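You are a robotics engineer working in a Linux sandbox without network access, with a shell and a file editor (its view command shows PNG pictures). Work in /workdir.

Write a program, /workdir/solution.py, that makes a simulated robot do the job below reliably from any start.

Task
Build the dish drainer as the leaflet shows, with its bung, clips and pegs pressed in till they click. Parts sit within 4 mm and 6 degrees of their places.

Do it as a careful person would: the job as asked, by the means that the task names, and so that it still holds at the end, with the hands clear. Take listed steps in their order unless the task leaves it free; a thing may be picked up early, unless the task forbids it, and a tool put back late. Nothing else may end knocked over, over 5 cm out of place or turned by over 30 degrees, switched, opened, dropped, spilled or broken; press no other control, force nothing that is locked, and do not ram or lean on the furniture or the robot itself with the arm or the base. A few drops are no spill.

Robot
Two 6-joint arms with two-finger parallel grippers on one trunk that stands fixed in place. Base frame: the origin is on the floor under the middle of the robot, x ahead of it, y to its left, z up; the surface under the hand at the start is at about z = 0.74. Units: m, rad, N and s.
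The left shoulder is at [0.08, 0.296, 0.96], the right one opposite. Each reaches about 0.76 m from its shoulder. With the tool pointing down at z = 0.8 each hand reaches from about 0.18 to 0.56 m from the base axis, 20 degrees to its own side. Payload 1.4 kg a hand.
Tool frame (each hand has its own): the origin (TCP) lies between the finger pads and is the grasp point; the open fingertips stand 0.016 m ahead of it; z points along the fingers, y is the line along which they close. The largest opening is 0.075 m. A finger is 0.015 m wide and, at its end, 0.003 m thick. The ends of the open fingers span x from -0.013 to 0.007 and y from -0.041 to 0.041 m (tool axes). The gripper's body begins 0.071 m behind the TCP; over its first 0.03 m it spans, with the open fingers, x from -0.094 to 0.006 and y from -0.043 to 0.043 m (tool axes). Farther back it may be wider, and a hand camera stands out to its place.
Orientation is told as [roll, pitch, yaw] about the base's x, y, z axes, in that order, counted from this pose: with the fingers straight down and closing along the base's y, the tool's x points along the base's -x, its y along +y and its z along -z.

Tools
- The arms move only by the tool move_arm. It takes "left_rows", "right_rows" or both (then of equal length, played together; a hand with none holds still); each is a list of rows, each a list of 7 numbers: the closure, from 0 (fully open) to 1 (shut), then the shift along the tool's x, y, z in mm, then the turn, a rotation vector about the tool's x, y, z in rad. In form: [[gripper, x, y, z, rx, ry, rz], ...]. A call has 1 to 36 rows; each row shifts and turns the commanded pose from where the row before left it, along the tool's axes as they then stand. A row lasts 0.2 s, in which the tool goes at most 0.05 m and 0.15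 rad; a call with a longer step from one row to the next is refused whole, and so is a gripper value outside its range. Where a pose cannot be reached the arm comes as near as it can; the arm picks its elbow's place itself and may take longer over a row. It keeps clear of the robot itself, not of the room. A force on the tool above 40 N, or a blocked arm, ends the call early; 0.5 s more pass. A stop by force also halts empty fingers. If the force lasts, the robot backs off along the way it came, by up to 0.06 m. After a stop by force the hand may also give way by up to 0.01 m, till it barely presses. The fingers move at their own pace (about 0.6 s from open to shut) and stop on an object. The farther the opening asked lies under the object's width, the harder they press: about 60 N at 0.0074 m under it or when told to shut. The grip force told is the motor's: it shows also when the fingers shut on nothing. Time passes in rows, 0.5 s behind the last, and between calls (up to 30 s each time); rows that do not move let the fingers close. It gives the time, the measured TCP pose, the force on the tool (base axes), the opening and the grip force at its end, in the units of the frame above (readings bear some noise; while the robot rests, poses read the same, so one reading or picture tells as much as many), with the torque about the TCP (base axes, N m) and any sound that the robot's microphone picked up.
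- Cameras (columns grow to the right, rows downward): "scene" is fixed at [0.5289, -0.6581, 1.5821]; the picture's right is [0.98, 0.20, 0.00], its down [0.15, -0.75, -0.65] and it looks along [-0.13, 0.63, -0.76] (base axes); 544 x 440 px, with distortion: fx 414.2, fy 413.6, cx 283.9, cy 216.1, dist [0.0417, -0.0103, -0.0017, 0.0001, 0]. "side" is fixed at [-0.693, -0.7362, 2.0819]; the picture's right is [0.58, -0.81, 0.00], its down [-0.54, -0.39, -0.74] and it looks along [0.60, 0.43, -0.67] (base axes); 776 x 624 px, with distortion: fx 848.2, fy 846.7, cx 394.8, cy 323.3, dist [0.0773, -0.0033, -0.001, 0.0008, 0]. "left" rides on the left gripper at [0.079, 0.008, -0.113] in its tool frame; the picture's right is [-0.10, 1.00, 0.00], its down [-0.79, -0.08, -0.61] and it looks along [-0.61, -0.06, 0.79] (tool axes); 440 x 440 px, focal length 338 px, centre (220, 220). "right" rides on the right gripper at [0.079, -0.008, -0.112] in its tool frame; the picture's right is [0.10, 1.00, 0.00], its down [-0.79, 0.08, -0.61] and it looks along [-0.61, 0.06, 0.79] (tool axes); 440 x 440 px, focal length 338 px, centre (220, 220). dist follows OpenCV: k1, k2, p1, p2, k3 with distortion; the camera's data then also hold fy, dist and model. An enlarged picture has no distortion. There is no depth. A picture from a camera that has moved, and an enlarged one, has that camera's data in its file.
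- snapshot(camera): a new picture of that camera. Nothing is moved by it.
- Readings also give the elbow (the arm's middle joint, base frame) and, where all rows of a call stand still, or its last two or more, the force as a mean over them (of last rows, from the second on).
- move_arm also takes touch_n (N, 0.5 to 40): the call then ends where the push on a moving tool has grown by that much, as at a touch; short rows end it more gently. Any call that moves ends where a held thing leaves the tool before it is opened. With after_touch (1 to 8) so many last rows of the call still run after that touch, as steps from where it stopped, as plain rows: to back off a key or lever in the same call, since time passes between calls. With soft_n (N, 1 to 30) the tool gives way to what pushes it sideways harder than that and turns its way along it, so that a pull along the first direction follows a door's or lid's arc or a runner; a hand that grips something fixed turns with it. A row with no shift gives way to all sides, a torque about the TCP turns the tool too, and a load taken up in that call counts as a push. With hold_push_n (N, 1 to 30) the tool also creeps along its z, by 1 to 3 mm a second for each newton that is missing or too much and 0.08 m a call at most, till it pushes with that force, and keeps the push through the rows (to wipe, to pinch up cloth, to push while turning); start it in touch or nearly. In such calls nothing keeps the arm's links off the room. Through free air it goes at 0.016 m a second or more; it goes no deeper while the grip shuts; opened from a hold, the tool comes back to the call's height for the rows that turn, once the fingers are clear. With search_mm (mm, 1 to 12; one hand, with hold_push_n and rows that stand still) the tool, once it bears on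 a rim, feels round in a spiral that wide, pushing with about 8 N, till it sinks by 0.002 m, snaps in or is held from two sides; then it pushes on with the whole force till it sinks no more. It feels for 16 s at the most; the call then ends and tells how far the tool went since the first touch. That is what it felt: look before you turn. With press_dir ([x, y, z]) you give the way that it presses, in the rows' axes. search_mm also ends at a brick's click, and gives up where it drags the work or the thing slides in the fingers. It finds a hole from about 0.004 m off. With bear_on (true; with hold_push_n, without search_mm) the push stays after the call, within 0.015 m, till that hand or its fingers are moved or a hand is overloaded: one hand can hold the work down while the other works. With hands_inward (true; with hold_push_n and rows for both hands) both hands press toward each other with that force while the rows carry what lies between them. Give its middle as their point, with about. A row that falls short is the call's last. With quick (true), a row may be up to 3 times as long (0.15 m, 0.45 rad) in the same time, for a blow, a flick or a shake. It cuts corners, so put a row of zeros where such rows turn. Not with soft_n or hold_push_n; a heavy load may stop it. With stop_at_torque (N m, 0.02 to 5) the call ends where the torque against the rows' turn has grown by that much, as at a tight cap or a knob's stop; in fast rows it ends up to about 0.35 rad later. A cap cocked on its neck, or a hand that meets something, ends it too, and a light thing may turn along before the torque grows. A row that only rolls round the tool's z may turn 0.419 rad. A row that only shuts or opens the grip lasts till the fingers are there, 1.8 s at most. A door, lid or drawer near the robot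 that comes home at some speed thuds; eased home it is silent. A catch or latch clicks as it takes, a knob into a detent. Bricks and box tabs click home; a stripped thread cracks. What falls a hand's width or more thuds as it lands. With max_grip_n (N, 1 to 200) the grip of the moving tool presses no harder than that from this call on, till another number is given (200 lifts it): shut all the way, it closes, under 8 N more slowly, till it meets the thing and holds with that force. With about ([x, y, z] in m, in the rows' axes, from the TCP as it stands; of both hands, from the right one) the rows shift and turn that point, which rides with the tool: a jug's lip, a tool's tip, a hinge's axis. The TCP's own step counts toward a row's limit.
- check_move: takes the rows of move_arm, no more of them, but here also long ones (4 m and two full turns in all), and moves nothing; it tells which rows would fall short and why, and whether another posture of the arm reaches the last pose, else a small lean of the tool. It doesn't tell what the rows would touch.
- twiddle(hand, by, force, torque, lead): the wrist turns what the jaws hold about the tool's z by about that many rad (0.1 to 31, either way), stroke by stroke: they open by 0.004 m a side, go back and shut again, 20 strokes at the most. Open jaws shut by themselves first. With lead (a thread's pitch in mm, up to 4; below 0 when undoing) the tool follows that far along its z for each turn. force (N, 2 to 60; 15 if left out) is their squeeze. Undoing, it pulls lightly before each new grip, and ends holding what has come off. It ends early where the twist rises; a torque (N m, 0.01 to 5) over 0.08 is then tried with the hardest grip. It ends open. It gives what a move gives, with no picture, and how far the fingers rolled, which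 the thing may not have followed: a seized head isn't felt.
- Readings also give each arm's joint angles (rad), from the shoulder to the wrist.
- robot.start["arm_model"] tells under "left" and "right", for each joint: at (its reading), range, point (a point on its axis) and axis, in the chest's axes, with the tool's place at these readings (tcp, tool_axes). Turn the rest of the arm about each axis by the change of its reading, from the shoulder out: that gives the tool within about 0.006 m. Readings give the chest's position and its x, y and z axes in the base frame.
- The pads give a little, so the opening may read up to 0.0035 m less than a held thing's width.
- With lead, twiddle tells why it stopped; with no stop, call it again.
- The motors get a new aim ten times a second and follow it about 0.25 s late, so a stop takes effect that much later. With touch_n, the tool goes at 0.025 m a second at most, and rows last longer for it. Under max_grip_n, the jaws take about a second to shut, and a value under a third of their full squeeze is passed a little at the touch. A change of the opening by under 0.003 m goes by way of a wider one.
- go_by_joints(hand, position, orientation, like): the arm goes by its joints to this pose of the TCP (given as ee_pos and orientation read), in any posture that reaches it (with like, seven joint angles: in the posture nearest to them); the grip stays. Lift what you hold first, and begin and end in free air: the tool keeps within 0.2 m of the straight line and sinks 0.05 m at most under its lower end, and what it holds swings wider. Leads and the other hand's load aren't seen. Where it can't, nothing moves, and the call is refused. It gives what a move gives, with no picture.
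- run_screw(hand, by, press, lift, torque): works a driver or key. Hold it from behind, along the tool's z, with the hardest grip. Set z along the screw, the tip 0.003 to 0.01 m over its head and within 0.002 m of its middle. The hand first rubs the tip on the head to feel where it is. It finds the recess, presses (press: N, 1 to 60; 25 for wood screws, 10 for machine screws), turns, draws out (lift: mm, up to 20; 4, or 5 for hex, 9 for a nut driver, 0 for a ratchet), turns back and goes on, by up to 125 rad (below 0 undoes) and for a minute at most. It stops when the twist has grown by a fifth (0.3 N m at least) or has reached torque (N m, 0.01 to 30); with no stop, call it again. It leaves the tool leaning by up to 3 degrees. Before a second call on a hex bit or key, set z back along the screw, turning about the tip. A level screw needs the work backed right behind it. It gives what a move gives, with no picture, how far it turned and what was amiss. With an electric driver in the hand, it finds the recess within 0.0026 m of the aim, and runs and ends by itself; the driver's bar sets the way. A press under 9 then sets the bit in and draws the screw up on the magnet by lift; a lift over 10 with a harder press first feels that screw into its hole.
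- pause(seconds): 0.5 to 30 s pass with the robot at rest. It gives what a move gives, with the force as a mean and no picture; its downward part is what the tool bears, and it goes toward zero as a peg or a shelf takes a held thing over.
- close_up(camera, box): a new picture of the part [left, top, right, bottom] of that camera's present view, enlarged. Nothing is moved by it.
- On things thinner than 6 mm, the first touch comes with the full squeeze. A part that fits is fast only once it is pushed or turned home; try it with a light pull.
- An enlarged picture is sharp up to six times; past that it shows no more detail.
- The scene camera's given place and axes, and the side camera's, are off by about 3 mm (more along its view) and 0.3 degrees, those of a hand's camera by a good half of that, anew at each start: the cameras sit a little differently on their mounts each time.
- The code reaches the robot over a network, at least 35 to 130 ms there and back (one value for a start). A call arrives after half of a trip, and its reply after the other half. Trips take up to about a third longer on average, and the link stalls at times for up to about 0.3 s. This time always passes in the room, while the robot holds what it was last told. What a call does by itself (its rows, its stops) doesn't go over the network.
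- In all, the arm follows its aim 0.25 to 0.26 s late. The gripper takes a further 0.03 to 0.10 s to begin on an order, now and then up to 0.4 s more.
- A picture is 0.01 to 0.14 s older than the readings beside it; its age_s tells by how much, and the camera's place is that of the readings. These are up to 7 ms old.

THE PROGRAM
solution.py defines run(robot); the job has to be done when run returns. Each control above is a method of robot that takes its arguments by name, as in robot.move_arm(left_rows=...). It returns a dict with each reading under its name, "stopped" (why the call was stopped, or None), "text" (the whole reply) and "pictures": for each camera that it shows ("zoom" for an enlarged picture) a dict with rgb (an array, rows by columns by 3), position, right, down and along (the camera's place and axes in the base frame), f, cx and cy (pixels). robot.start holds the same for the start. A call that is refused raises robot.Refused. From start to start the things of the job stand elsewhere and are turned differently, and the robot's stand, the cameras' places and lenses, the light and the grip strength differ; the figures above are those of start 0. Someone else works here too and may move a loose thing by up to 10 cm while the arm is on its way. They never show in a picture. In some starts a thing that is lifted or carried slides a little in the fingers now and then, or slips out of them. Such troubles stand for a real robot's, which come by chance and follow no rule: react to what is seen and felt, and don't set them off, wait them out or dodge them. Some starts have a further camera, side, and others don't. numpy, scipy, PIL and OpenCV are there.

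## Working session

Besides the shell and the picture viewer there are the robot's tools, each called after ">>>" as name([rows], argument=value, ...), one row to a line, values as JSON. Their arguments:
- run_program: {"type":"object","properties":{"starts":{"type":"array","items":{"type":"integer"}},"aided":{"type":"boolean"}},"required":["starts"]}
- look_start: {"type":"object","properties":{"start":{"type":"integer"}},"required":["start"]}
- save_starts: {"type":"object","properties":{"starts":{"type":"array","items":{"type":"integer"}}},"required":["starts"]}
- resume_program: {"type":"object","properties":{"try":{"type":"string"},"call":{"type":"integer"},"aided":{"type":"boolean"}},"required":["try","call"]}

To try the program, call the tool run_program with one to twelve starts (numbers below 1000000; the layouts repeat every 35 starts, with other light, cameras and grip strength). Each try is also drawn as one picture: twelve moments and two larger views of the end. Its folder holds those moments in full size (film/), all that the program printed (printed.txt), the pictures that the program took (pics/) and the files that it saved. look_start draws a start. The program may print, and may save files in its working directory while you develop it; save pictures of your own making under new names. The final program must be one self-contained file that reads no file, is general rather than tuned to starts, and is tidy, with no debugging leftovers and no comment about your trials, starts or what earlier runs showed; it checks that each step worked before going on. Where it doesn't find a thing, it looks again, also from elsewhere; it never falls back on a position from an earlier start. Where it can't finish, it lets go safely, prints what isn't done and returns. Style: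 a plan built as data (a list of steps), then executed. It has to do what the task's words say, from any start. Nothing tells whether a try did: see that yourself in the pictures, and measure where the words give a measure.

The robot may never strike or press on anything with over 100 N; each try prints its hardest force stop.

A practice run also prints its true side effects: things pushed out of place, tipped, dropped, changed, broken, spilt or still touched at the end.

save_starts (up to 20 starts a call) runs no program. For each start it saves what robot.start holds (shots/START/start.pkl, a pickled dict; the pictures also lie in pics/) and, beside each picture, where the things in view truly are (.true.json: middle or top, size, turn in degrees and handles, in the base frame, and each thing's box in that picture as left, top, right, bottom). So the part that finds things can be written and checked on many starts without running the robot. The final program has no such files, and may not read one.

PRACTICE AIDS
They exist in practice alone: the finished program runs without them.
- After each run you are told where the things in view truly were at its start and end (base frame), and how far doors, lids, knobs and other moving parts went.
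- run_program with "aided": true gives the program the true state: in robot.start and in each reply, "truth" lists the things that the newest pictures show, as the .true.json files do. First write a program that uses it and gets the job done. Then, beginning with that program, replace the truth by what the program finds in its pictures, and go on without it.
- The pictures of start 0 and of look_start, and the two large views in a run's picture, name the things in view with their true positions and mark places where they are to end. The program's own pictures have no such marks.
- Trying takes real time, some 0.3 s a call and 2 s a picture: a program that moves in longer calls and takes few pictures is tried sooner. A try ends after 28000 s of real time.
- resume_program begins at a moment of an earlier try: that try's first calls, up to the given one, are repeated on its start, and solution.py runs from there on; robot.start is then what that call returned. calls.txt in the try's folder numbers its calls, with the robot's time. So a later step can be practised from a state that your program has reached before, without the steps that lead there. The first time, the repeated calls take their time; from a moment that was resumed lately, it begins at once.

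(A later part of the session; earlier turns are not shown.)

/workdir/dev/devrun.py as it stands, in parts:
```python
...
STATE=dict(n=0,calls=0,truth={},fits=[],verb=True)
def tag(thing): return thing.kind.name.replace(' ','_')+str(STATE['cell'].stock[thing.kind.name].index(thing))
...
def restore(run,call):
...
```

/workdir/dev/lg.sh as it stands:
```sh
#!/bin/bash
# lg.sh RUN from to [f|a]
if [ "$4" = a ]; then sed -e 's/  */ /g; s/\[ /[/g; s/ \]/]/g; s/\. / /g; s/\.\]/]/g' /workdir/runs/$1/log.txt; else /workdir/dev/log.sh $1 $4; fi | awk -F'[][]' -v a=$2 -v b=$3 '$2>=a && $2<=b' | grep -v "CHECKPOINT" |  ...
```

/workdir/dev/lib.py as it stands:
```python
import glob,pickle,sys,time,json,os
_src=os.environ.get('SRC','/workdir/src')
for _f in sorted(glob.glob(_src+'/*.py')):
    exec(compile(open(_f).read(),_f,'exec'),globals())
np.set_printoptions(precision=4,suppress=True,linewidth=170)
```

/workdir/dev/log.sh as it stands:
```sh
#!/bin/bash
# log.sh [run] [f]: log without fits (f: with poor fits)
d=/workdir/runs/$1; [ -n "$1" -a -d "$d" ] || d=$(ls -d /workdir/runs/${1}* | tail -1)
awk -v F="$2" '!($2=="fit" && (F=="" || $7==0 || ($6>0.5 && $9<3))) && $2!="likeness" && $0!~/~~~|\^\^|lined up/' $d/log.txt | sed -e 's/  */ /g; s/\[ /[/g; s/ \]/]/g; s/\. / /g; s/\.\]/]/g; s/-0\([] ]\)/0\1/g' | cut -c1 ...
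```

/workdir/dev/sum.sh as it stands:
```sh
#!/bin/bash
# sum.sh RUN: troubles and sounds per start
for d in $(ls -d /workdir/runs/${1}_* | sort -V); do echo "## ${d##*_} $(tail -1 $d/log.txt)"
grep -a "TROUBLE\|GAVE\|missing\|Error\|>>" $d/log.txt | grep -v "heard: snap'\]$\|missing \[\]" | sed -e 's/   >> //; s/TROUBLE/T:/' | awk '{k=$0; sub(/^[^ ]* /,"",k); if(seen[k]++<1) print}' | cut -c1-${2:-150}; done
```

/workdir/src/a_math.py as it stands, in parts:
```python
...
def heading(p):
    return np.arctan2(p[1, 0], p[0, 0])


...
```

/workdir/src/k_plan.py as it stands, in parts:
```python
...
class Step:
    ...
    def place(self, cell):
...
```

>>> run_program(starts=[7,9,11,12,14,20,3,8,6,18,2,22])

```text
start 7: the program ran to its end; ended at 1090 s after 722 calls; force stops 0; side effects: none; picture: runs/034_start7/film.png
truly, at the start (base frame, m): rack side middle [0.506, -0.131, 0.808], turned -93.0 degrees; rack side middle [0.502, -0.196, 0.808], turned -93.0 degrees; rack rod middle [0.366, 0.5, 0.761], turned -95.0 degrees; rack rod middle [0.406, 0.496, 0.761], turned -95.0 degrees; rack rod middle [0.446, 0.492, 0.761], turned -95.0 degrees; rack rod middle [0.485, 0.489, 0.761], turned -95.0 degrees; rack rod middle [0.526, 0.485, 0.761], turned -95.0 degrees; rack rod middle [0.566, 0.482, 0.761], turned -95.0 degrees; rack rod middle [0.605, 0.478, 0.761], turned -95.0 degrees; cutlery pot middle [0.581, -0.327, 0.786], turned -96.0 degrees; pot divider middle [0.339, -0.247, 0.798], turned -93.0 degrees; drain bung middle [0.263, -0.09, 0.752], turned -90.0 degrees; long clip middle [0.301, 0.276, 0.749], turned -6.0 degrees; handle clip middle [0.358, 0.28, 0.765], turned -31.0 degrees; long clip middle [0.328, 0.12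, 0.749], turned -43.0 degrees; handle clip middle [0.312, -0.034, 0.765], turned -16.0 degrees
truly, at the end (base frame, m): rack side middle [0.509, 0.24, 0.805], turned -90.0 degrees; rack side middle [0.508, 0.03, 0.805], turned -90.0 degrees; rack rod middle [0.51, 0.134, 0.787], turned 90.0 degrees; rack rod middle [0.484, 0.135, 0.787], turned 90.0 degrees; rack rod middle [0.457, 0.134, 0.787], turned 90.0 degrees; rack rod middle [0.431, 0.135, 0.787], turned 90.0 degrees; rack rod middle [0.586, 0.134, 0.857], turned 90.0 degrees; rack rod middle [0.562, 0.134, 0.857], turned 90.0 degrees; rack rod middle [0.538, 0.134, 0.857], turned 90.0 degrees; cutlery pot middle [0.509, 0.279, 0.787], turned 90.0 degrees; pot divider middle [0.509, 0.279, 0.799], turned -90.0 degrees; drain bung middle [0.464, 0.135, 0.758], turned 141.0 degrees; long clip middle [0.471, 0.24, 0.795], turned -91.0 degrees; handle clip middle [0.562, 0.029, 0.881], turned -90.0 degrees; long clip middle [0.47, 0.03, 0.795], turned -90.0 degrees; handle clip middle [0.563, 0.24, 0.881], turned 90.0 degrees

start 9: the program ran to its end; ended at 1096 s after 711 calls; force stops 0; side effects: none; picture: runs/034_start9/film.png
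truly, at the start (base frame, m): rack side middle [0.452, -0.149, 0.808], turned -91.0 degrees; rack side middle [0.45, -0.214, 0.808], turned -91.0 degrees; rack rod middle [0.35, 0.444, 0.761], turned -85.0 degrees; rack rod middle [0.39, 0.448, 0.761], turned -85.0 degrees; rack rod middle [0.43, 0.451, 0.761], turned -85.0 degrees; rack rod middle [0.469, 0.455, 0.761], turned -85.0 degrees; rack rod middle [0.242, 0.498, 0.746], turned 88.0 degrees; rack rod middle [0.55, 0.462, 0.761], turned -85.0 degrees; rack rod middle [0.637, 0.532, 0.75], turned -121.0 degrees; cutlery pot middle [0.522, -0.414, 0.782], turned -117.0 degrees; pot divider middle [0.289, -0.27, 0.798], turned -91.0 degrees; drain bung middle [0.26, 0.095, 0.752], turned 90.0 degrees; long clip middle [0.254, 0.197, 0.749], turned 0.0 degrees; handle clip middle [0.295, 0.305, 0.765], turned -3.0 degrees; long clip middle [0.265, 0.01, 0.749], turned 35.0 degrees; handle clip middle [0.311, 0.212, 0.765], turned -157.0 degrees
truly, at the end (base frame, m): rack side middle [0.46, 0.19, 0.805], turned -90.0 degrees; rack side middle [0.46, -0.02, 0.805], turned -90.0 degrees; rack rod middle [0.435, 0.084, 0.787], turned 90.0 degrees; rack rod middle [0.409, 0.084, 0.787], turned 90.0 degrees; rack rod middle [0.383, 0.084, 0.787], turned 90.0 degrees; rack rod middle [0.538, 0.086, 0.857], turned 90.0 degrees; rack rod middle [0.461, 0.084, 0.787], turned -90.0 degrees; rack rod middle [0.514, 0.086, 0.857], turned -90.0 degrees; rack rod middle [0.489, 0.085, 0.857], turned 90.0 degrees; cutlery pot middle [0.459, 0.231, 0.787], turned 90.0 degrees; pot divider middle [0.459, 0.231, 0.799], turned -90.0 degrees; drain bung middle [0.415, 0.085, 0.758], turned 83.0 degrees; long clip middle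 [0.422, 0.19, 0.795], turned 90.0 degrees; handle clip middle [0.514, 0.19, 0.881], turned -90.0 degrees; long clip middle [0.422, -0.02, 0.795], turned -90.0 degrees; handle clip middle [0.514, -0.02, 0.881], turned -90.0 degrees

start 11: the program ran to its end; ended at 1198 s after 785 calls; force stops 0; side effects: none; picture: runs/034_start11/film.png
truly, at the start (base frame, m): rack side middle [0.471, -0.117, 0.808], turned -90.0 degrees; rack side middle [0.471, -0.182, 0.808], turned -90.0 degrees; rack rod middle [0.339, 0.571, 0.746], turned 73.0 degrees; rack rod middle [0.425, 0.481, 0.761], turned -92.0 degrees; rack rod middle [0.465, 0.48, 0.761], turned -92.0 degrees; rack rod middle [0.504, 0.478, 0.761], turned -92.0 degrees; rack rod middle [0.545, 0.477, 0.761], turned -92.0 degrees; rack rod middle [0.585, 0.475, 0.761], turned -92.0 degrees; rack rod middle [0.692, 0.503, 0.75], turned 43.0 degrees; cutlery pot middle [0.553, -0.354, 0.782], turned -84.0 degrees; pot divider middle [0.311, -0.241, 0.798], turned -90.0 degrees; drain bung middle [0.333, 0.049, 0.752], turned 114.0 degrees; long clip middle [0.34, 0.346, 0.749], turned -119.0 degrees; handle clip middle [0.356, 0.199, 0.765], turned -152.0 degrees; long clip middle [0.292, 0.175, 0.749], turned 4.0 degrees; handle clip middle [0.307, -0.055, 0.765], turned 97.0 degrees
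truly, at the end (base frame, m): rack side middle [0.509, 0.24, 0.805], turned -90.0 degrees; rack side middle [0.51, 0.03, 0.805], turned -90.0 degrees; rack rod middle [0.51, 0.134, 0.787], turned -90.0 degrees; rack rod middle [0.485, 0.134, 0.787], turned 90.0 degrees; rack rod middle [0.458, 0.134, 0.787], turned 90.0 degrees; rack rod middle [0.433, 0.134, 0.787], turned 90.0 degrees; rack rod middle [0.587, 0.135, 0.857], turned 90.0 degrees; rack rod middle [0.563, 0.135, 0.857], turned 90.0 degrees; rack rod middle [0.539, 0.135, 0.857], turned -90.0 degrees; cutlery pot middle [0.509, 0.28, 0.787], turned 90.0 degrees; pot divider middle [0.51, 0.281, 0.799], turned -90.0 degrees; drain bung middle [0.465, 0.135, 0.758], turned 128.0 degrees; long clip middle [0.472, 0.03, 0.795], turned -90.0 degrees; handle clip middle [0.564, 0.03, 0.881], turned -90.0 degrees; long clip middle [0.471, 0.24, 0.795], turned 90.0 degrees; handle clip middle [0.563, 0.24, 0.881], turned 90.0 degrees

start 12: the program ran to its end; ended at 1212 s after 805 calls; force stops 0; side effects: none; picture: runs/034_start12/film.png
truly, at the start (base frame, m): rack side middle [0.387, -0.272, 0.808], turned -90.0 degrees; rack side middle [0.387, -0.337, 0.808], turned -90.0 degrees; rack rod middle [0.256, 0.409, 0.75], turned -76.0 degrees; rack rod middle [0.342, 0.348, 0.761], turned -86.0 degrees; rack rod middle [0.382, 0.35, 0.761], turned -86.0 degrees; rack rod middle [0.42, 0.353, 0.761], turned -86.0 degrees; rack rod middle [0.461, 0.355, 0.761], turned -86.0 degrees; rack rod middle [0.501, 0.358, 0.761], turned -86.0 degrees; rack rod middle [0.576, 0.426, 0.746], turned 103.0 degrees; cutlery pot middle [0.683, -0.274, 0.782], turned -88.0 degrees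; pot divider middle [0.227, -0.398, 0.798], turned -90.0 degrees; drain bung middle [0.243, 0.209, 0.752], turned 113.0 degrees; long clip middle [0.219, -0.028, 0.749], turned -130.0 degrees; handle clip middle [0.258, 0.123, 0.765], turned -167.0 degrees; long clip middle [0.192, 0.081, 0.749], turned 2.0 degrees; handle clip middle [0.233, -0.15, 0.765], turned 155.0 degrees
truly, at the end (base frame, m): rack side middle [0.409, 0.09, 0.805], turned -90.0 degrees; rack side middle [0.411, -0.12, 0.805], turned -90.0 degrees; rack rod middle [0.464, -0.015, 0.857], turned 90.0 degrees; rack rod middle [0.411, -0.016, 0.787], turned 90.0 degrees; rack rod middle [0.385, -0.016, 0.787], turned 90.0 degrees; rack rod middle [0.359, -0.016, 0.787], turned 90.0 degrees; rack rod middle [0.333, -0.015, 0.787], turned 90.0 degrees; rack rod middle [0.488, -0.015, 0.857], turned 90.0 degrees; rack rod middle [0.44, -0.015, 0.857], turned -90.0 degrees; cutlery pot middle [0.409, 0.131, 0.787], turned -90.0 degrees; pot divider middle [0.409, 0.13, 0.799], turned -90.0 degrees; drain bung middle [0.365, -0.015, 0.758], turned -180.0 degrees; long clip middle [0.373, -0.12, 0.795], turned -90.0 degrees; handle clip middle [0.465, -0.12, 0.881], turned 90.0 degrees; long clip middle [0.371, 0.09, 0.795], turned 90.0 degrees; handle clip middle [0.463, 0.09, 0.881], turned -90.0 degrees

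start 14: the program ran to its end; ended at 3645 s after 2634 calls; force stops 0; side effects: none; picture: runs/034_start14/film.png
truly, at the start (base frame, m): rack side middle [0.481, -0.258, 0.808], turned -92.0 degrees; rack side middle [0.478, -0.323, 0.808], turned -92.0 degrees; rack rod middle [0.4, 0.32, 0.761], turned -83.0 degrees; rack rod middle [0.44, 0.325, 0.761], turned -83.0 degrees; rack rod middle [0.48, 0.33, 0.761], turned -83.0 degrees; rack rod middle [0.518, 0.334, 0.761], turned -83.0 degrees; rack rod middle [0.559, 0.339, 0.761], turned -83.0 degrees; rack rod middle [0.599, 0.344, 0.761], turned -83.0 degrees; rack rod middle [0.727, 0.356, 0.75], turned 165.0 degrees; cutlery pot middle [0.491, -0.489, 0.782], turned -32.0 degrees; pot divider middle [0.316, -0.377, 0.798], turned -92.0 degrees; drain bung middle [0.361, -0.181, 0.752], turned 127.0 degrees; long clip middle [0.307, 0.198, 0.749], turned 179.0 degrees; handle clip middle [0.305, 0.069, 0.765], turned -34.0 degrees; long clip middle [0.28, -0.161, 0.749], turned -28.0 degrees; handle clip middle [0.369, -0.109, 0.765], turned -180.0 degrees
truly, at the end (base frame, m): rack side middle [0.509, 0.093, 0.805], turned -92.0 degrees; rack side middle [0.504, -0.116, 0.805], turned -92.0 degrees; rack rod middle [0.508, -0.012, 0.787], turned -91.0 degrees; rack rod middle [0.482, -0.011, 0.787], turned -91.0 degrees; rack rod middle [0.456, -0.011, 0.787], turned -91.0 degrees; rack rod middle [0.43, -0.009, 0.787], turned -91.0 degrees; rack rod middle [0.584, -0.015, 0.857], turned -91.0 degrees; rack rod middle [0.561, -0.014, 0.857], turned -91.0 degrees; rack rod middle [0.537, -0.012, 0.857], turned 89.0 degrees; cutlery pot middle [0.511, 0.134, 0.787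], turned -92.0 degrees; pot divider middle [0.315, -0.377, 0.798], turned -92.0 degrees; drain bung middle [0.462, -0.01, 0.758], turned 162.0 degrees; long clip middle [0.466, -0.115, 0.795], turned -92.0 degrees; handle clip middle [0.563, 0.092, 0.881], turned 88.0 degrees; long clip middle [0.471, 0.095, 0.795], turned 88.0 degrees; handle clip middle [0.558, -0.118, 0.881], turned 89.0 degrees

start 20: the program ran to its end; ended at 1463 s after 1004 calls; force stops 0; side effects: none; picture: runs/034_start20/film.png
truly, at the start (base frame, m): rack side middle [0.591, -0.234, 0.808], turned -102.0 degrees; rack side middle [0.578, -0.297, 0.808], turned -102.0 degrees; rack rod middle [0.279, 0.381, 0.746], turned -85.0 degrees; rack rod middle [0.363, 0.429, 0.761], turned -92.0 degrees; rack rod middle [0.403, 0.428, 0.761], turned -92.0 degrees; rack rod middle [0.441, 0.427, 0.761], turned -92.0 degrees; rack rod middle [0.711, 0.431, 0.746], turned 74.0 degrees; rack rod middle [0.523, 0.425, 0.761], turned -92.0 degrees; rack rod middle [0.563, 0.423, 0.761], turned -92.0 degrees; cutlery pot middle [0.41, -0.201, 0.79], turned -26.0 degrees; pot divider middle [0.409, -0.323, 0.798], turned -102.0 degrees; drain bung middle [0.262, 0.092, 0.752], turned 95.0 degrees; long clip middle [0.271, 0.186, 0.749], turned -7.0 degrees; handle clip middle [0.345, 0.135, 0.765], turned -116.0 degrees; long clip middle [0.324, 0.039, 0.749], turned -4.0 degrees; handle clip middle [0.361, 0.033, 0.765], turned 5.0 degrees
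truly, at the end (base frame, m): rack side middle [0.509, -0.02, 0.805], turned -90.0 degrees; rack side middle [0.508, 0.191, 0.805], turned -90.0 degrees; rack rod middle [0.563, 0.087, 0.857], turned -90.0 degrees; rack rod middle [0.51, 0.086, 0.787], turned 90.0 degrees; rack rod middle [0.484, 0.085, 0.787], turned 90.0 degrees; rack rod middle [0.458, 0.085, 0.787], turned 90.0 degrees; rack rod middle [0.539, 0.086, 0.857], turned 90.0 degrees; rack rod middle [0.431, 0.085, 0.787], turned 90.0 degrees; rack rod middle [0.586, 0.087, 0.857], turned 90.0 degrees; cutlery pot middle [0.507, 0.231, 0.787], turned 90.0 degrees; pot divider middle [0.507, 0.231, 0.799], turned -89.0 degrees; drain bung middle [0.464, 0.085, 0.758], turned 109.0 degrees; long clip middle [0.471, -0.02, 0.795], turned 91.0 degrees; handle clip middle [0.562, 0.191, 0.881], turned -90.0 degrees; long clip middle [0.47, 0.19, 0.795], turned 91.0 degrees; handle clip middle [0.563, -0.019, 0.881], turned -89.0 degrees

start 3: the program ran to its end; ended at 696 s after 509 calls; force stops 0; side effects: none; picture: runs/034_start3/film.png
truly, at the start (base frame, m): rack side middle [0.54, -0.215, 0.808], turned -90.0 degrees; rack side middle [0.54, -0.28, 0.808], turned -90.0 degrees; rack rod middle [0.48, 0.402, 0.761], turned -94.0 degrees; rack rod middle [0.52, 0.4, 0.761], turned -94.0 degrees; rack rod middle [0.56, 0.397, 0.761], turned -94.0 degrees; rack rod middle [0.599, 0.394, 0.761], turned -94.0 degrees; rack rod middle [0.375, 0.373, 0.746], turned 87.0 degrees; rack rod middle [0.68, 0.388, 0.761], turned -94.0 degrees; rack rod middle [0.72, 0.385, 0.761], turned -94.0 degrees; cutlery pot middle [0.362, -0.468, 0.782], turned 21.0 degrees; pot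 divider middle [0.38, -0.34, 0.798], turned -90.0 degrees; drain bung middle [0.691, -0.279, 0.752], turned -23.0 degrees; long clip middle [0.341, 0.121, 0.749], turned 11.0 degrees; handle clip middle [0.399, 0.096, 0.765], turned 2.0 degrees; long clip middle [0.412, -0.094, 0.749], turned 179.0 degrees; handle clip middle [0.383, 0.002, 0.765], turned 124.0 degrees
truly, at the end (base frame, m): rack side middle [0.652, 0.044, 0.805], turned -91.0 degrees; rack side middle [0.399, 0.09, 0.755], turned 171.0 degrees; rack rod middle [0.48, 0.402, 0.761], turned -94.0 degrees; rack rod middle [0.52, 0.4, 0.761], turned -94.0 degrees; rack rod middle [0.56, 0.397, 0.761], turned -94.0 degrees; rack rod middle [0.599, 0.394, 0.761], turned -94.0 degrees; rack rod middle [0.375, 0.373, 0.746], turned 87.0 degrees; rack rod middle [0.68, 0.388, 0.761], turned -94.0 degrees; rack rod middle [0.72, 0.385, 0.761], turned -94.0 degrees; cutlery pot middle [0.362, -0.468, 0.782], turned 21.0 degrees; pot divider middle [0.388, -0.361, 0.798], turned -100.0 degrees; drain bung middle [0.605, -0.061, 0.758], turned 7.0 degrees; long clip middle [0.34, 0.121, 0.749], turned 11.0 degrees; handle clip middle [0.335, 0.024, 0.747], turned 92.0 degrees; long clip middle [0.412, -0.094, 0.749], turned 179.0 degrees; handle clip middle [0.383, -0.001, 0.765], turned 115.0 degrees

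start 8: the program ran to its end; ended at 1145 s after 791 calls; force stops 0; side effects: none; picture: runs/034_start8/film.png
truly, at the start (base frame, m): rack side middle [0.519, -0.27, 0.808], turned -91.0 degrees; rack side middle [0.518, -0.335, 0.808], turned -91.0 degrees; rack rod middle [0.326, 0.325, 0.746], turned -89.0 degrees; rack rod middle [0.435, 0.297, 0.761], turned -77.0 degrees; rack rod middle [0.474, 0.306, 0.761], turned -77.0 degrees; rack rod middle [0.511, 0.315, 0.761], turned -77.0 degrees; rack rod middle [0.552, 0.324, 0.761], turned -77.0 degrees; rack rod middle [0.59, 0.333, 0.761], turned -77.0 degrees; rack rod middle [0.629, 0.342, 0.761], turned -77.0 degrees; cutlery pot middle [0.73, -0.479, 0.782], turned 17.0 degrees; pot divider middle [0.357, -0.391, 0.798], turned -91.0 degrees; drain bung middle [0.687, -0.27, 0.752], turned 88.0 degrees; long clip middle [0.374, 0.035, 0.749], turned 63.0 degrees; handle clip middle [0.355, -0.066, 0.765], turned -47.0 degrees; long clip middle [0.519, -0.22, 0.749], turned 90.0 degrees; handle clip middle [0.413, -0.119, 0.765], turned -179.0 degrees
truly, at the end (base frame, m): rack side middle [0.559, 0.09, 0.805], turned -90.0 degrees; rack side middle [0.56, -0.12, 0.805], turned -90.0 degrees; rack rod middle [0.482, -0.016, 0.787], turned 90.0 degrees; rack rod middle [0.56, -0.016, 0.787], turned -90.0 degrees; rack rod middle [0.534, -0.016, 0.787], turned -90.0 degrees; rack rod middle [0.508, -0.015, 0.787], turned -90.0 degrees; rack rod middle [0.637, -0.014, 0.857], turned -90.0 degrees; rack rod middle [0.613, -0.014, 0.857], turned -90.0 degrees; rack rod middle [0.589, -0.015, 0.857], turned 90.0 degrees; cutlery pot middle [0.559, 0.131, 0.787], turned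 -90.0 degrees; pot divider middle [0.558, 0.131, 0.799], turned 90.0 degrees; drain bung middle [0.515, -0.015, 0.758], turned 118.0 degrees; long clip middle [0.521, 0.09, 0.795], turned 90.0 degrees; handle clip middle [0.614, -0.12, 0.881], turned -90.0 degrees; long clip middle [0.522, -0.12, 0.795], turned 90.0 degrees; handle clip middle [0.613, 0.09, 0.881], turned -90.0 degrees

start 6: the program ran to its end; ended at 1101 s after 745 calls; force stops 0; side effects: none; picture: runs/034_start6/film.png
truly, at the start (base frame, m): rack side middle [0.39, -0.215, 0.808], turned -90.0 degrees; rack side middle [0.39, -0.28, 0.808], turned -90.0 degrees; rack rod middle [0.238, 0.386, 0.761], turned -97.0 degrees; rack rod middle [0.187, 0.447, 0.746], turned -89.0 degrees; rack rod middle [0.317, 0.376, 0.761], turned -97.0 degrees; rack rod middle [0.367, 0.448, 0.761], turned -101.0 degrees; rack rod middle [0.396, 0.365, 0.761], turned -97.0 degrees; rack rod middle [0.436, 0.36, 0.761], turned -97.0 degrees; rack rod middle [0.557, 0.397, 0.75], turned 53.0 degrees; cutlery pot middle [0.351, -0.47, 0.782], turned 117.0 degrees; pot divider middle [0.23, -0.34, 0.798], turned -90.0 degrees; drain bung middle [0.258, -0.151, 0.752], turned -161.0 degrees; long clip middle [0.243, 0.185, 0.749], turned -16.0 degrees; handle clip middle [0.241, -0.038, 0.765], turned -3.0 degrees; long clip middle [0.191, -0.099, 0.749], turned -21.0 degrees; handle clip middle [0.254, 0.068, 0.765], turned 153.0 degrees
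truly, at the end (base frame, m): rack side middle [0.41, -0.07, 0.805], turned -90.0 degrees; rack side middle [0.409, 0.14, 0.805], turned -90.0 degrees; rack rod middle [0.463, 0.035, 0.857], turned 90.0 degrees; rack rod middle [0.439, 0.035, 0.857], turned 90.0 degrees; rack rod middle [0.411, 0.034, 0.787], turned 90.0 degrees; rack rod middle [0.487, 0.035, 0.857], turned 90.0 degrees; rack rod middle [0.358, 0.035, 0.787], turned 90.0 degrees; rack rod middle [0.332, 0.034, 0.787], turned 90.0 degrees; rack rod middle [0.384, 0.034, 0.787], turned -90.0 degrees; cutlery pot middle [0.409, 0.181, 0.787], turned 90.0 degrees; pot divider middle [0.409, 0.181, 0.799], turned -90.0 degrees; drain bung middle [0.365, 0.035, 0.758], turned -57.0 degrees; long clip middle [0.372, -0.07, 0.795], turned -90.0 degrees; handle clip middle [0.464, -0.07, 0.881], turned -90.0 degrees; long clip middle [0.371, 0.14, 0.795], turned 91.0 degrees; handle clip middle [0.463, 0.14, 0.881], turned -90.0 degrees

start 18: the program ran to its end; ended at 1106 s after 744 calls; force stops 0; side effects: none; picture: runs/034_start18/film.png
truly, at the start (base frame, m): rack side middle [0.513, -0.103, 0.808], turned -96.0 degrees; rack side middle [0.506, -0.168, 0.808], turned -96.0 degrees; rack rod middle [0.309, 0.482, 0.761], turned -90.0 degrees; rack rod middle [0.349, 0.482, 0.761], turned -90.0 degrees; rack rod middle [0.389, 0.482, 0.761], turned -90.0 degrees; rack rod middle [0.427, 0.482, 0.761], turned -90.0 degrees; rack rod middle [0.469, 0.482, 0.761], turned -90.0 degrees; rack rod middle [0.693, 0.516, 0.746], turned -74.0 degrees; rack rod middle [0.549, 0.482, 0.761], turned -90.0 degrees; cutlery pot middle [0.482, -0.37, 0.782], turned 38.0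 degrees; pot divider middle [0.341, -0.21, 0.798], turned -96.0 degrees; drain bung middle [0.338, 0.019, 0.752], turned 155.0 degrees; long clip middle [0.283, 0.055, 0.749], turned 10.0 degrees; handle clip middle [0.324, 0.281, 0.765], turned 175.0 degrees; long clip middle [0.271, -0.119, 0.749], turned -1.0 degrees; handle clip middle [0.353, 0.16, 0.765], turned -16.0 degrees
truly, at the end (base frame, m): rack side middle [0.509, 0.24, 0.805], turned -90.0 degrees; rack side middle [0.51, 0.03, 0.805], turned -90.0 degrees; rack rod middle [0.511, 0.134, 0.787], turned 90.0 degrees; rack rod middle [0.484, 0.134, 0.787], turned 90.0 degrees; rack rod middle [0.458, 0.134, 0.787], turned 90.0 degrees; rack rod middle [0.433, 0.134, 0.787], turned 90.0 degrees; rack rod middle [0.588, 0.135, 0.857], turned 90.0 degrees; rack rod middle [0.539, 0.135, 0.857], turned -90.0 degrees; rack rod middle [0.563, 0.135, 0.857], turned 90.0 degrees; cutlery pot middle [0.509, 0.279, 0.787], turned -90.0 degrees; pot divider middle [0.509, 0.279, 0.799], turned -90.0 degrees; drain bung middle [0.465, 0.135, 0.759], turned -19.0 degrees; long clip middle [0.472, 0.03, 0.795], turned 90.0 degrees; handle clip middle [0.563, 0.24, 0.881], turned 90.0 degrees; long clip middle [0.471, 0.24, 0.795], turned 90.0 degrees; handle clip middle [0.564, 0.03, 0.881], turned 90.0 degrees

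start 2: the program ran to its end; ended at 1566 s after 1084 calls; force stops 0; side effects: none; picture: runs/034_start2/film.png
truly, at the start (base frame, m): rack side middle [0.479, -0.203, 0.808], turned -91.0 degrees; rack side middle [0.478, -0.268, 0.808], turned -91.0 degrees; rack rod middle [0.275, 0.415, 0.761], turned -90.0 degrees; rack rod middle [0.23, 0.48, 0.746], turned 93.0 degrees; rack rod middle [0.355, 0.415, 0.761], turned -90.0 degrees; rack rod middle [0.576, 0.406, 0.746], turned -88.0 degrees; rack rod middle [0.435, 0.415, 0.761], turned -90.0 degrees; rack rod middle [0.475, 0.415, 0.761], turned -90.0 degrees; rack rod middle [0.515, 0.415, 0.761], turned -90.0 degrees; cutlery pot middle [0.304, -0.413, 0.787], turned 23.0 degrees; pot divider middle [0.317, -0.325, 0.798], turned -91.0 degrees; drain bung middle [0.294, -0.079, 0.752], turned -88.0 degrees; long clip middle [0.225, 0.161, 0.749], turned -14.0 degrees; handle clip middle [0.298, 0.253, 0.765], turned 46.0 degrees; long clip middle [0.288, 0.045, 0.749], turned -166.0 degrees; handle clip middle [0.301, 0.148, 0.765], turned 101.0 degrees
truly, at the end (base frame, m): rack side middle [0.459, -0.02, 0.805], turned -90.0 degrees; rack side middle [0.459, 0.19, 0.805], turned -90.0 degrees; rack rod middle [0.434, 0.086, 0.787], turned 90.0 degrees; rack rod middle [0.513, 0.085, 0.857], turned -90.0 degrees; rack rod middle [0.46, 0.086, 0.787], turned 90.0 degrees; rack rod middle [0.489, 0.085, 0.857], turned -90.0 degrees; rack rod middle [0.408, 0.086, 0.787], turned 90.0 degrees; rack rod middle [0.382, 0.086, 0.787], turned 90.0 degrees; rack rod middle [0.537, 0.085, 0.857], turned 90.0 degrees; cutlery pot middle [0.459, 0.231, 0.787], turned -90.0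 degrees; pot divider middle [0.459, 0.231, 0.799], turned -90.0 degrees; drain bung middle [0.414, 0.085, 0.758], turned -58.0 degrees; long clip middle [0.421, 0.19, 0.795], turned 90.0 degrees; handle clip middle [0.513, 0.19, 0.881], turned 90.0 degrees; long clip middle [0.421, -0.02, 0.795], turned 90.0 degrees; handle clip middle [0.513, -0.02, 0.881], turned -90.0 degrees

start 22: the program ran to its end; ended at 1522 s after 1100 calls; force stops 0; side effects: none; picture: runs/034_start22/film.png
truly, at the start (base frame, m): rack side middle [0.548, -0.193, 0.808], turned -86.0 degrees; rack side middle [0.552, -0.258, 0.808], turned -86.0 degrees; rack rod middle [0.348, 0.358, 0.761], turned -91.0 degrees; rack rod middle [0.388, 0.357, 0.761], turned -91.0 degrees; rack rod middle [0.428, 0.357, 0.761], turned -91.0 degrees; rack rod middle [0.466, 0.356, 0.761], turned -91.0 degrees; rack rod middle [0.508, 0.356, 0.761], turned -91.0 degrees; rack rod middle [0.548, 0.355, 0.761], turned -91.0 degrees; rack rod middle [0.758, 0.322, 0.746], turned 64.0 degrees; cutlery pot middle [0.35, -0.213, 0.79], turned 24.0 degrees; pot divider middle [0.397, -0.329, 0.798], turned -86.0 degrees; drain bung middle [0.378, -0.11, 0.752], turned -168.0 degrees; long clip middle [0.337, 0.118, 0.749], turned -8.0 degrees; handle clip middle [0.421, 0.152, 0.765], turned -1.0 degrees; long clip middle [0.368, -0.01, 0.749], turned 0.0 degrees; handle clip middle [0.422, -0.009, 0.765], turned 21.0 degrees
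truly, at the end (base frame, m): rack side middle [0.56, -0.07, 0.805], turned -90.0 degrees; rack side middle [0.561, 0.142, 0.805], turned -90.0 degrees; rack rod middle [0.561, 0.036, 0.787], turned 90.0 degrees; rack rod middle [0.535, 0.036, 0.787], turned 90.0 degrees; rack rod middle [0.51, 0.036, 0.787], turned 90.0 degrees; rack rod middle [0.483, 0.035, 0.787], turned 90.0 degrees; rack rod middle [0.638, 0.037, 0.857], turned 90.0 degrees; rack rod middle [0.614, 0.037, 0.857], turned 90.0 degrees; rack rod middle [0.59, 0.037, 0.857], turned 90.0 degrees; cutlery pot middle [0.56, 0.18, 0.787], turned 90.0 degrees; pot divider middle [0.396, -0.329, 0.798], turned -86.0 degrees; drain bung middle [0.515, 0.035, 0.758], turned -147.0 degrees; long clip middle [0.523, 0.141, 0.795], turned 90.0 degrees; handle clip middle [0.615, 0.144, 0.881], turned 90.0 degrees; long clip middle [0.522, -0.07, 0.795], turned -90.0 degrees; handle clip middle [0.614, -0.07, 0.881], turned -91.0 degrees
```

```bash
cd /workdir; dev/sum.sh 034 140
```

```text
## start2 [1084] real time 2462 cpu 171
[360] T: the long clip is not where it was
[490] T: the rod does not go in
[730] ['heard: pop']
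[806] T: the handle clip does not go in
## start3 [509] real time 1173 cpu 147
[209] T: the tray is not where it was
[215] ['stopped in row 5 (right hand): touch']
[261] missing ['side1']
[261] T: no side is within reach
[508] GAVE UP no side is within reach
## start6 [745] real time 1738 cpu 145
## start7 [722] real time 1649 cpu 116
## start8 [791] real time 1857 cpu 146
## start9 [711] real time 1656 cpu 115
## start11 [785] real time 1852 cpu 146
[172] T: the rod is not where it was
[447] T: the rod has to be taken another way
## start12 [805] real time 1850 cpu 138
[452] T: the rod is not in the hand
[453] ['stopped in row 2 (left hand): the held thing left the tool; the commanded pose is now the measured one']
[454] T: the left arm was stopped on its way
## start14 [2634] real time 5989 cpu 501
[114] missing ['holder0', 'side0', 'side1', 'peg0', 'peg1', 'peg2', 'peg3', 'divider0', 'handle_clip1', 'long_clip0', 'long_clip1']
[140] T: no side is within reach
[191] missing ['holder0', 'side1', 'peg0', 'peg1', 'peg2', 'peg3', 'divider0', 'handle_clip1', 'long_clip0', 'long_clip1']
[294] missing ['holder0', 'peg0', 'peg1', 'peg2', 'peg3', 'divider0', 'handle_clip1', 'long_clip0', 'long_clip1']
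[297] T: the side has to be taken another way
[464] T: no long clip is within reach
[498] missing ['holder0', 'peg0', 'peg1', 'peg2', 'peg3', 'divider0', 'handle_clip1']
[619] T: the long clip does not go in
[681] ['stopped in row 3 (right hand): the arm was blocked; the commanded pose is now the measured one']
[1190] ['stopped in row 10 (right hand): the arm was blocked; the commanded pose is now the measured one']
[1646] T: the long clip is not gripped
[1777] T: the rod is not in its seat
[1920] T: no handle clip is within reach
[1928] missing ['holder0', 'peg0', 'peg1', 'peg2', 'peg3', 'divider0']
[1963] T: no peg is within reach
[2019] missing ['holder0', 'peg2', 'peg3', 'divider0']
[2060] T: the peg is not where it was
[2070] missing ['holder0', 'divider0']
[2095] ['heard: pop']
[2221] missing ['holder0', 'peg3', 'divider0']
[2441] T: no divider is within reach
[2633] GAVE UP no divider is within reach
## start18 [744] real time 1698 cpu 119
## start20 [1004] real time 2278 cpu 196
[97] missing ['handle_clip1']
[100] T: the bung is not where it was
[486] T: the rod is not in its seat
[666] T: no handle clip is within reach
## start22 [1100] real time 2328 cpu 233
[76] missing ['side0', 'side1', 'peg0', 'peg1', 'peg2', 'peg3', 'divider0']
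[103] T: no side is within reach
[116] missing ['peg0', 'peg1', 'peg2', 'peg3', 'divider0']
[594] T: no peg is within reach
[694] T: the peg has to be taken another way
[730] T: the peg is not where it was
[855] T: no way to seat the divider as it is held
[929] ['stopped in row 21 (left hand): touch']
[965] missing ['divider0']
[965] T: no divider is within reach
[1006] T: the divider has to be taken another way
[1099] GAVE UP no divider is within reach
```

```bash
cd /workdir; dev/lg.sh 034_start3 60 216 a | cut -c1-105 | grep -av "line up\|at grip" | awk '!/fit /||/tray0/' | tail -62
```

```text
[112] left True 0.1 0.6 [0.1 -0 0.6] [-0.1 0 -0]
[112] ===== side0 right cost 16.6 [30 0 94] lean 40 relay
[119] closed gap 7.4 50.9 [1 -0.1 -0.6] [-0.2 0.1 -0]
[121] in hand [-1 -0.2 0.2] [0.6 0.3 -0] gap 7.4
[123] fit 81 right tray0 0.85 500 sur 0.2 e0.50 [-0.2 -0 -0.2] [-0 0 0.1]
[124] fit 83 scene tray0 0.75 500 sur 1.2 e0.42 [-0.1 0 -0] [0 0 -0]
[126] fit 85 right tray0 0.83 500 sur 0.6 e0.49 [-0.1 0.5 -0.2] [0 0 0.1]
[127] fit 87 scene tray0 0.75 500 sur 1.0 e0.41 [-0 0.1 -0] [0 -0 -0]
[129] fit 89 right tray0 0.84 500 sur 0.3 e0.50 [0.1 -0.1 0] [-0 -0 0]
[130] fit 91 scene tray0 0.76 500 sur 0.6 e0.42 [-0 0 0] [0 0 -0]
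[132] fit 93 right tray0 0.84 500 sur 0.3 e0.49 [0.2 -0.2 -0.1] [0 -0 -0]
[133] fit 95 scene tray0 0.75 500 sur 0.6 e0.42 [-0 0 -0] [0 0 -0]
[135] fit 97 right tray0 0.83 500 sur 0.5 e0.49 [-0.4 0.2 -0.2] [-0 0 0.1]
[136] fit 99 scene tray0 0.76 500 sur 0.4 e0.42 [-0 0 0] [0 -0 0]
[139] down [-0.9 -0.3 -0.5] [-0.1 0.2 0.1]
[141] fit 101 right tray0 0.82 500 sur 0.3 e0.49 [0.1 -0.2 -0.2] [-0.1 -0 -0]
[142] fit 103 scene tray0 0.77 500 sur 0.6 e0.45 [-0.1 0.1 0] [0 0 0]
[142] home? True 1.0 0.8 [-0.5 0.6 0.5] [-0.1 0.1 0.1]
[145] fit 105 right tray0 0.83 500 sur 0.5 e0.48 [0.8 -0.7 0.1] [-0 -0 -0.1]
[146] fit 107 scene tray0 0.77 500 sur 0.4 e0.45 [-0 0.1 0] [0 0 0]
[146] left True 0.4 0.2 [-0.2 -0.1 0.1] [-0.1 0.1 -0.1]
[146] ===== side0 left cost 12.7 [72 0 97] lean 60 
[154] closed gap 7.9 51.2 [0.1 -1 -1.4] [-0 -0.1 0.2]
[156] in hand [-0.5 0.1 1.7] [0.2 -0 0.1] gap 7.9
[158] fit 112 left tray0 0.00 0 sur 0.0 e0.00 [0 0 0] [0 0 0]
[159] fit 114 scene tray0 0.74 357 sur 0.6 e0.45 [-0.1 0 0] [-0 -0 0]
[161] fit 116 left tray0 0.00 0 sur 0.0 e0.00 [0 0 0] [0 0 0]
[162] fit 118 scene tray0 0.69 356 sur 0.2 e0.41 [-0 0 0] [-0 0 0]
[164] fit 120 left tray0 0.00 0 sur 0.0 e0.00 [0 0 0] [0 0 0]
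[165] fit 122 scene tray0 0.70 335 sur 0.3 e0.41 [-0 0 0] [-0 0 0]
[167] fit 124 left tray0 0.00 0 sur 0.0 e0.00 [0 0 0] [0 0 0]
[168] fit 126 scene tray0 0.72 347 sur 0.3 e0.42 [-0 0 0] [-0 0 0]
[170] fit 128 left tray0 0.00 0 sur 0.0 e0.00 [0 0 0] [0 0 0]
[171] fit 130 scene tray0 0.72 362 sur 0.1 e0.43 [-0 0 0] [0 0 0]
[172] down [3.6 -4.1 20.1] [-0.9 -0.5 0.4]
[175] in hand [0.2 0.1 0.1] [0.2 0.1 -0] gap 7.9
[176] fit 133 left tray0 0.00 0 sur 0.0 e0.00 [0 0 0] [0 0 0]
[177] fit 135 scene tray0 0.71 367 sur 0.2 e0.41 [0 0.1 0] [0 0 0]
[179] fit 137 left tray0 0.00 0 sur 0.0 e0.00 [0 0 0] [0 0 0]
[180] fit 139 scene tray0 0.71 440 sur 0.3 e0.43 [0 -0 0] [0 0 0]
[182] fit 141 left tray0 0.00 0 sur 0.0 e0.00 [0 0 0] [0 0 0]
[183] fit 143 scene tray0 0.71 447 sur 0.2 e0.42 [0 -0 0] [-0 -0 -0]
[185] rest [-1.7 -1.3 19.4] [-7.8 1.4 -0]
[186] drawn [1.2 3.7 18.3] [-7.9 1.3 0.8]
[187] righted [0.8 3.2 12.2] [-0.6 0.2 0.6]
[188] down [-0.6 -0.5 -1.7] [-0.1 0.2 -0.1]
[190] fit 145 left tray0 0.77 235 sur 0.3 e0.30 [-0.3 0.1 -0.2] [0.1 0 -0.1]
[191] fit 147 scene tray0 0.74 437 sur 0.4 e0.45 [-0 0.1 0] [-0 0 0]
[191] home? True 0.6 0.6 [-0.5 0.2 0.3] [0 0.2 0.1]
[194] fit 149 left tray0 0.00 0 sur 0.0 e0.00 [0 0 0] [0 0 0]
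[195] fit 151 scene tray0 0.75 449 sur 0.1 e0.45 [-0 0 0] [0 0 -0]
[195] left True 0.5 0.5 [-0.4 -0.1 0.3] [-0.1 0.1 -0]
[195] ===== side1 right cost 1.9 [30 0 75] lean 50 
[203] closed gap 7.7 51.6 [0.6 1.3 1] [-0.6 0 0]
[205] in hand [-0.5 -0 -0.4] [-0.1 -0.1 -0.1] gap 7.7
[207] fit 157 right tray0 0.06 277 sur 1.7 e0.30 [2.9 0.9 3.1] [0.3 -0.4 -0.1]
[208] fit 160 scene tray0 0.06 500 sur 0.1 e0.06 [0 0 0] [0 0 0]
[208] fit 161 scene tray0 0.10 500 sur 2.8 e0.10 [5.6 -17.9 0.2] [0 -0 -1.8]
[209] fit 164 side tray0 0.02 500 sur 0.1 e0.02 [0 0 0] [-0 -0 0]
[209] fit 165 side tray0 0.06 500 sur 2.2 e0.05 [-5.8 -1.3 -0.4] [0.1 0 0.8]
[209] TROUBLE the tray is not where it was
[215] >> ['stopped in row 5 (right hand): touch']
```

View /workdir/runs/034_start3/film.png

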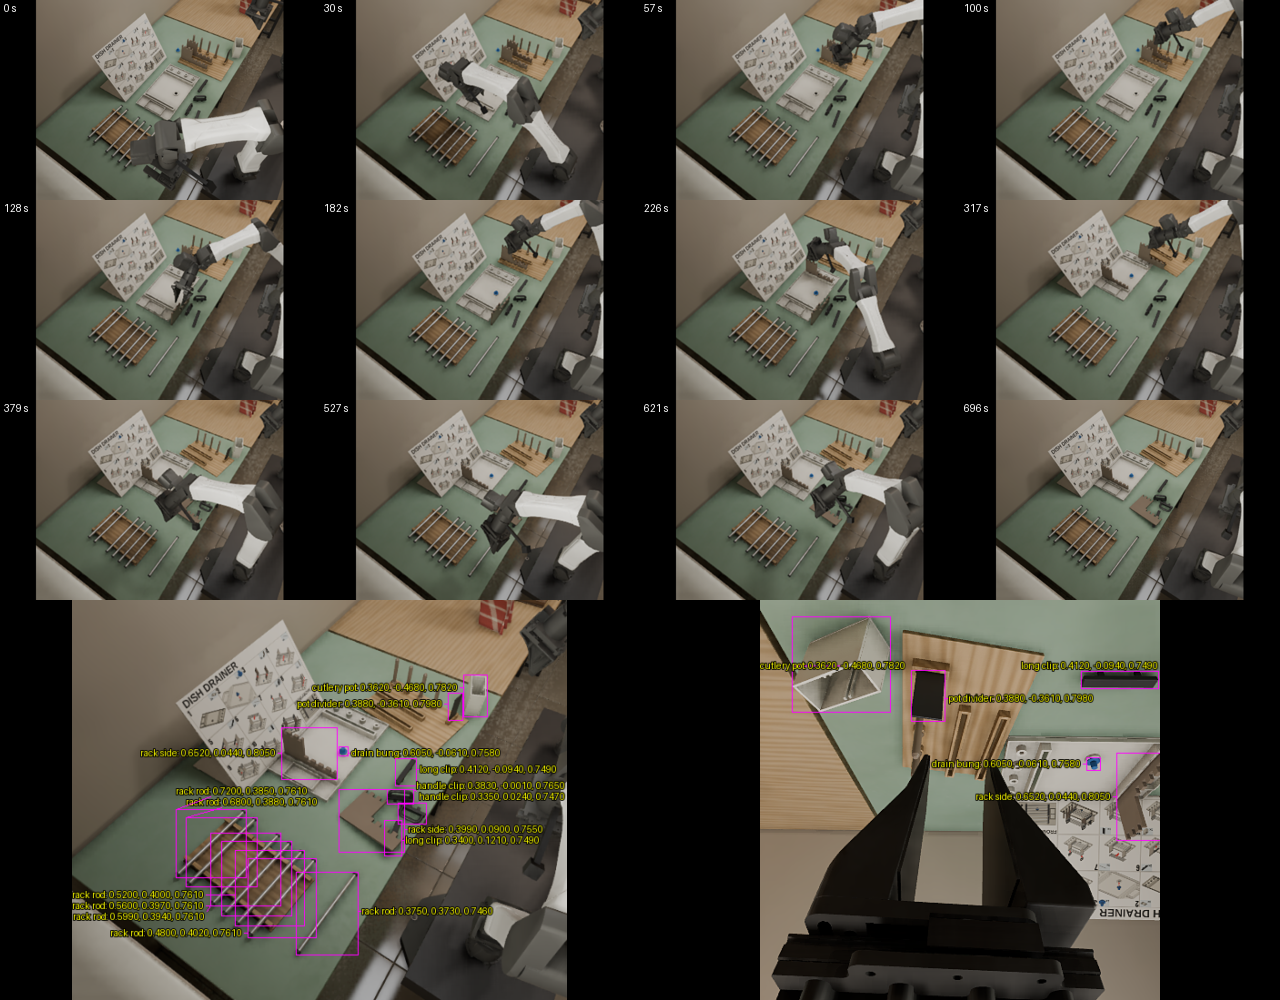

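```bash
cd /workdir/dev; python - <<'E'
from devrun import *
STATE['log']=sys.stdout
for c in (195,261):
    cell=restore('034_start3',c); print(cell.tray.known,cell.tray.place[:3,3],heading(cell.tray.place)/DEG,[(tag(t),(t.middle*1e3).round()) for t in cell.things if t.kind.name in('side','holder','leaflet','bung')])
E
cd ..; dev/lg.sh 034_start3 209 262 a | cut -c1-105 | head -24
```

```text
True [0.5606 0.0355 0.7412] 0.0007824484473770982 [('leaflet0', array([816.,  22., 872.])), ('holder0', array([ 491., -285.,  752.])), ('side0', array([560., 140., 806.])), ('side1', array([431., 130., 802.])), ('bung0', array([516.,  35., 759.]))]
True [ 0.6509 -0.0612  0.7405] -0.7269169292617339 [('leaflet0', array([815.,  21., 872.])), ('holder0', array([ 491., -285.,  752.])), ('side0', array([652.,  44., 806.])), ('bung0', array([606., -61., 758.]))]
[209] fit 164 side tray0 0.02 500 sur 0.1 e0.02 [0 0 0] [-0 -0 0]
[209] fit 165 side tray0 0.06 500 sur 2.2 e0.05 [-5.8 -1.3 -0.4] [0.1 0 0.8]
[209] fit 166 side side1 0.22 500 sur 2.2 e0.09 [4.2 -0.8 -0.5] [0.3 -0.6 -0.4]
[209] fit 167 side side1 0.72 500 sur 7.6 e0.59 [5.2 -3.1 -33.7] [-0.4 -1 -0.1]
[209] TROUBLE the tray is not where it was
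[211] fit 168 right holder0 0.00 0 sur 0.0 e0.00 [0 0 0] [0 0 0]
[211] fit 169 right side1 0.48 500 sur 1.7 e0.09 [1.4 -0.4 1.2] [-0.1 -0.9 0.2]
[211] fit 170 right side1 0.68 500 sur 3.8 e0.22 [1 -1 -7.6] [-0.1 -0.6 0.9]
[212] fit 171 scene holder0 0.10 500 sur 0.2 e0.00 [-0 -0 0] [0 -0 -0]
[212] fit 172 scene holder0 0.12 500 sur 0.8 e0.02 [0.7 11.1 0.4] [-0 -0.1 3.9]
[212] fit 173 scene side1 0.21 500 sur 1.6 e0.07 [5.4 -0.9 0.1] [-0.1 -0.5 -0.1]
[212] fit 174 scene side1 0.21 500 sur 4.4 e0.08 [6.1 -2.3 18.9] [-0.2 -0.8 -0.1]
[213] fit 175 side holder0 0.09 500 sur 0.1 e0.02 [-0 0 -0] [-0 -0 0]
[213] fit 176 side holder0 0.17 500 sur 2.2 e0.02 [2.5 6.3 1.5] [-0.2 -0 1.9]
[213] fit 177 side side1 0.62 500 sur 7.2 e0.33 [10.1 -8.4 -14.2] [-0.2 -1.9 -1.2]
[213] fit 178 side side1 0.71 500 sur 5.0 e0.47 [7.8 -3.6 -24.1] [-0.2 -1.3 -0.8]
[215] >> ['stopped in row 5 (right hand): touch']
[220] fit 179 scene tray0 0.82 500 sur 0.8 e0.82 [0.6 4.4 0.7] [0.1 0.1 -0.7]
[220] likeness 0.64
[221] fit 180 scene holder0 0.14 500 sur 0.3 e0.01 [0 -0 0] [-0 -0 -0]
[221] fit 181 scene holder0 0.15 500 sur 1.7 e0.07 [4.5 -5.3 0] [0 -0 -0.3]
[222] fit 182 scene cradle0 0.68 500 sur 0.7 e0.61 [0.1 0 -0] [0 0 -0]
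[223] fit 183 side holder0 0.06 500 sur 0.0 e0.03 [-0 0 -0] [-0 -0 0]
[223] fit 184 side holder0 0.09 500 sur 1.5 e0.09 [5.8 -4.5 1.1] [0 -0.1 3.7]
```

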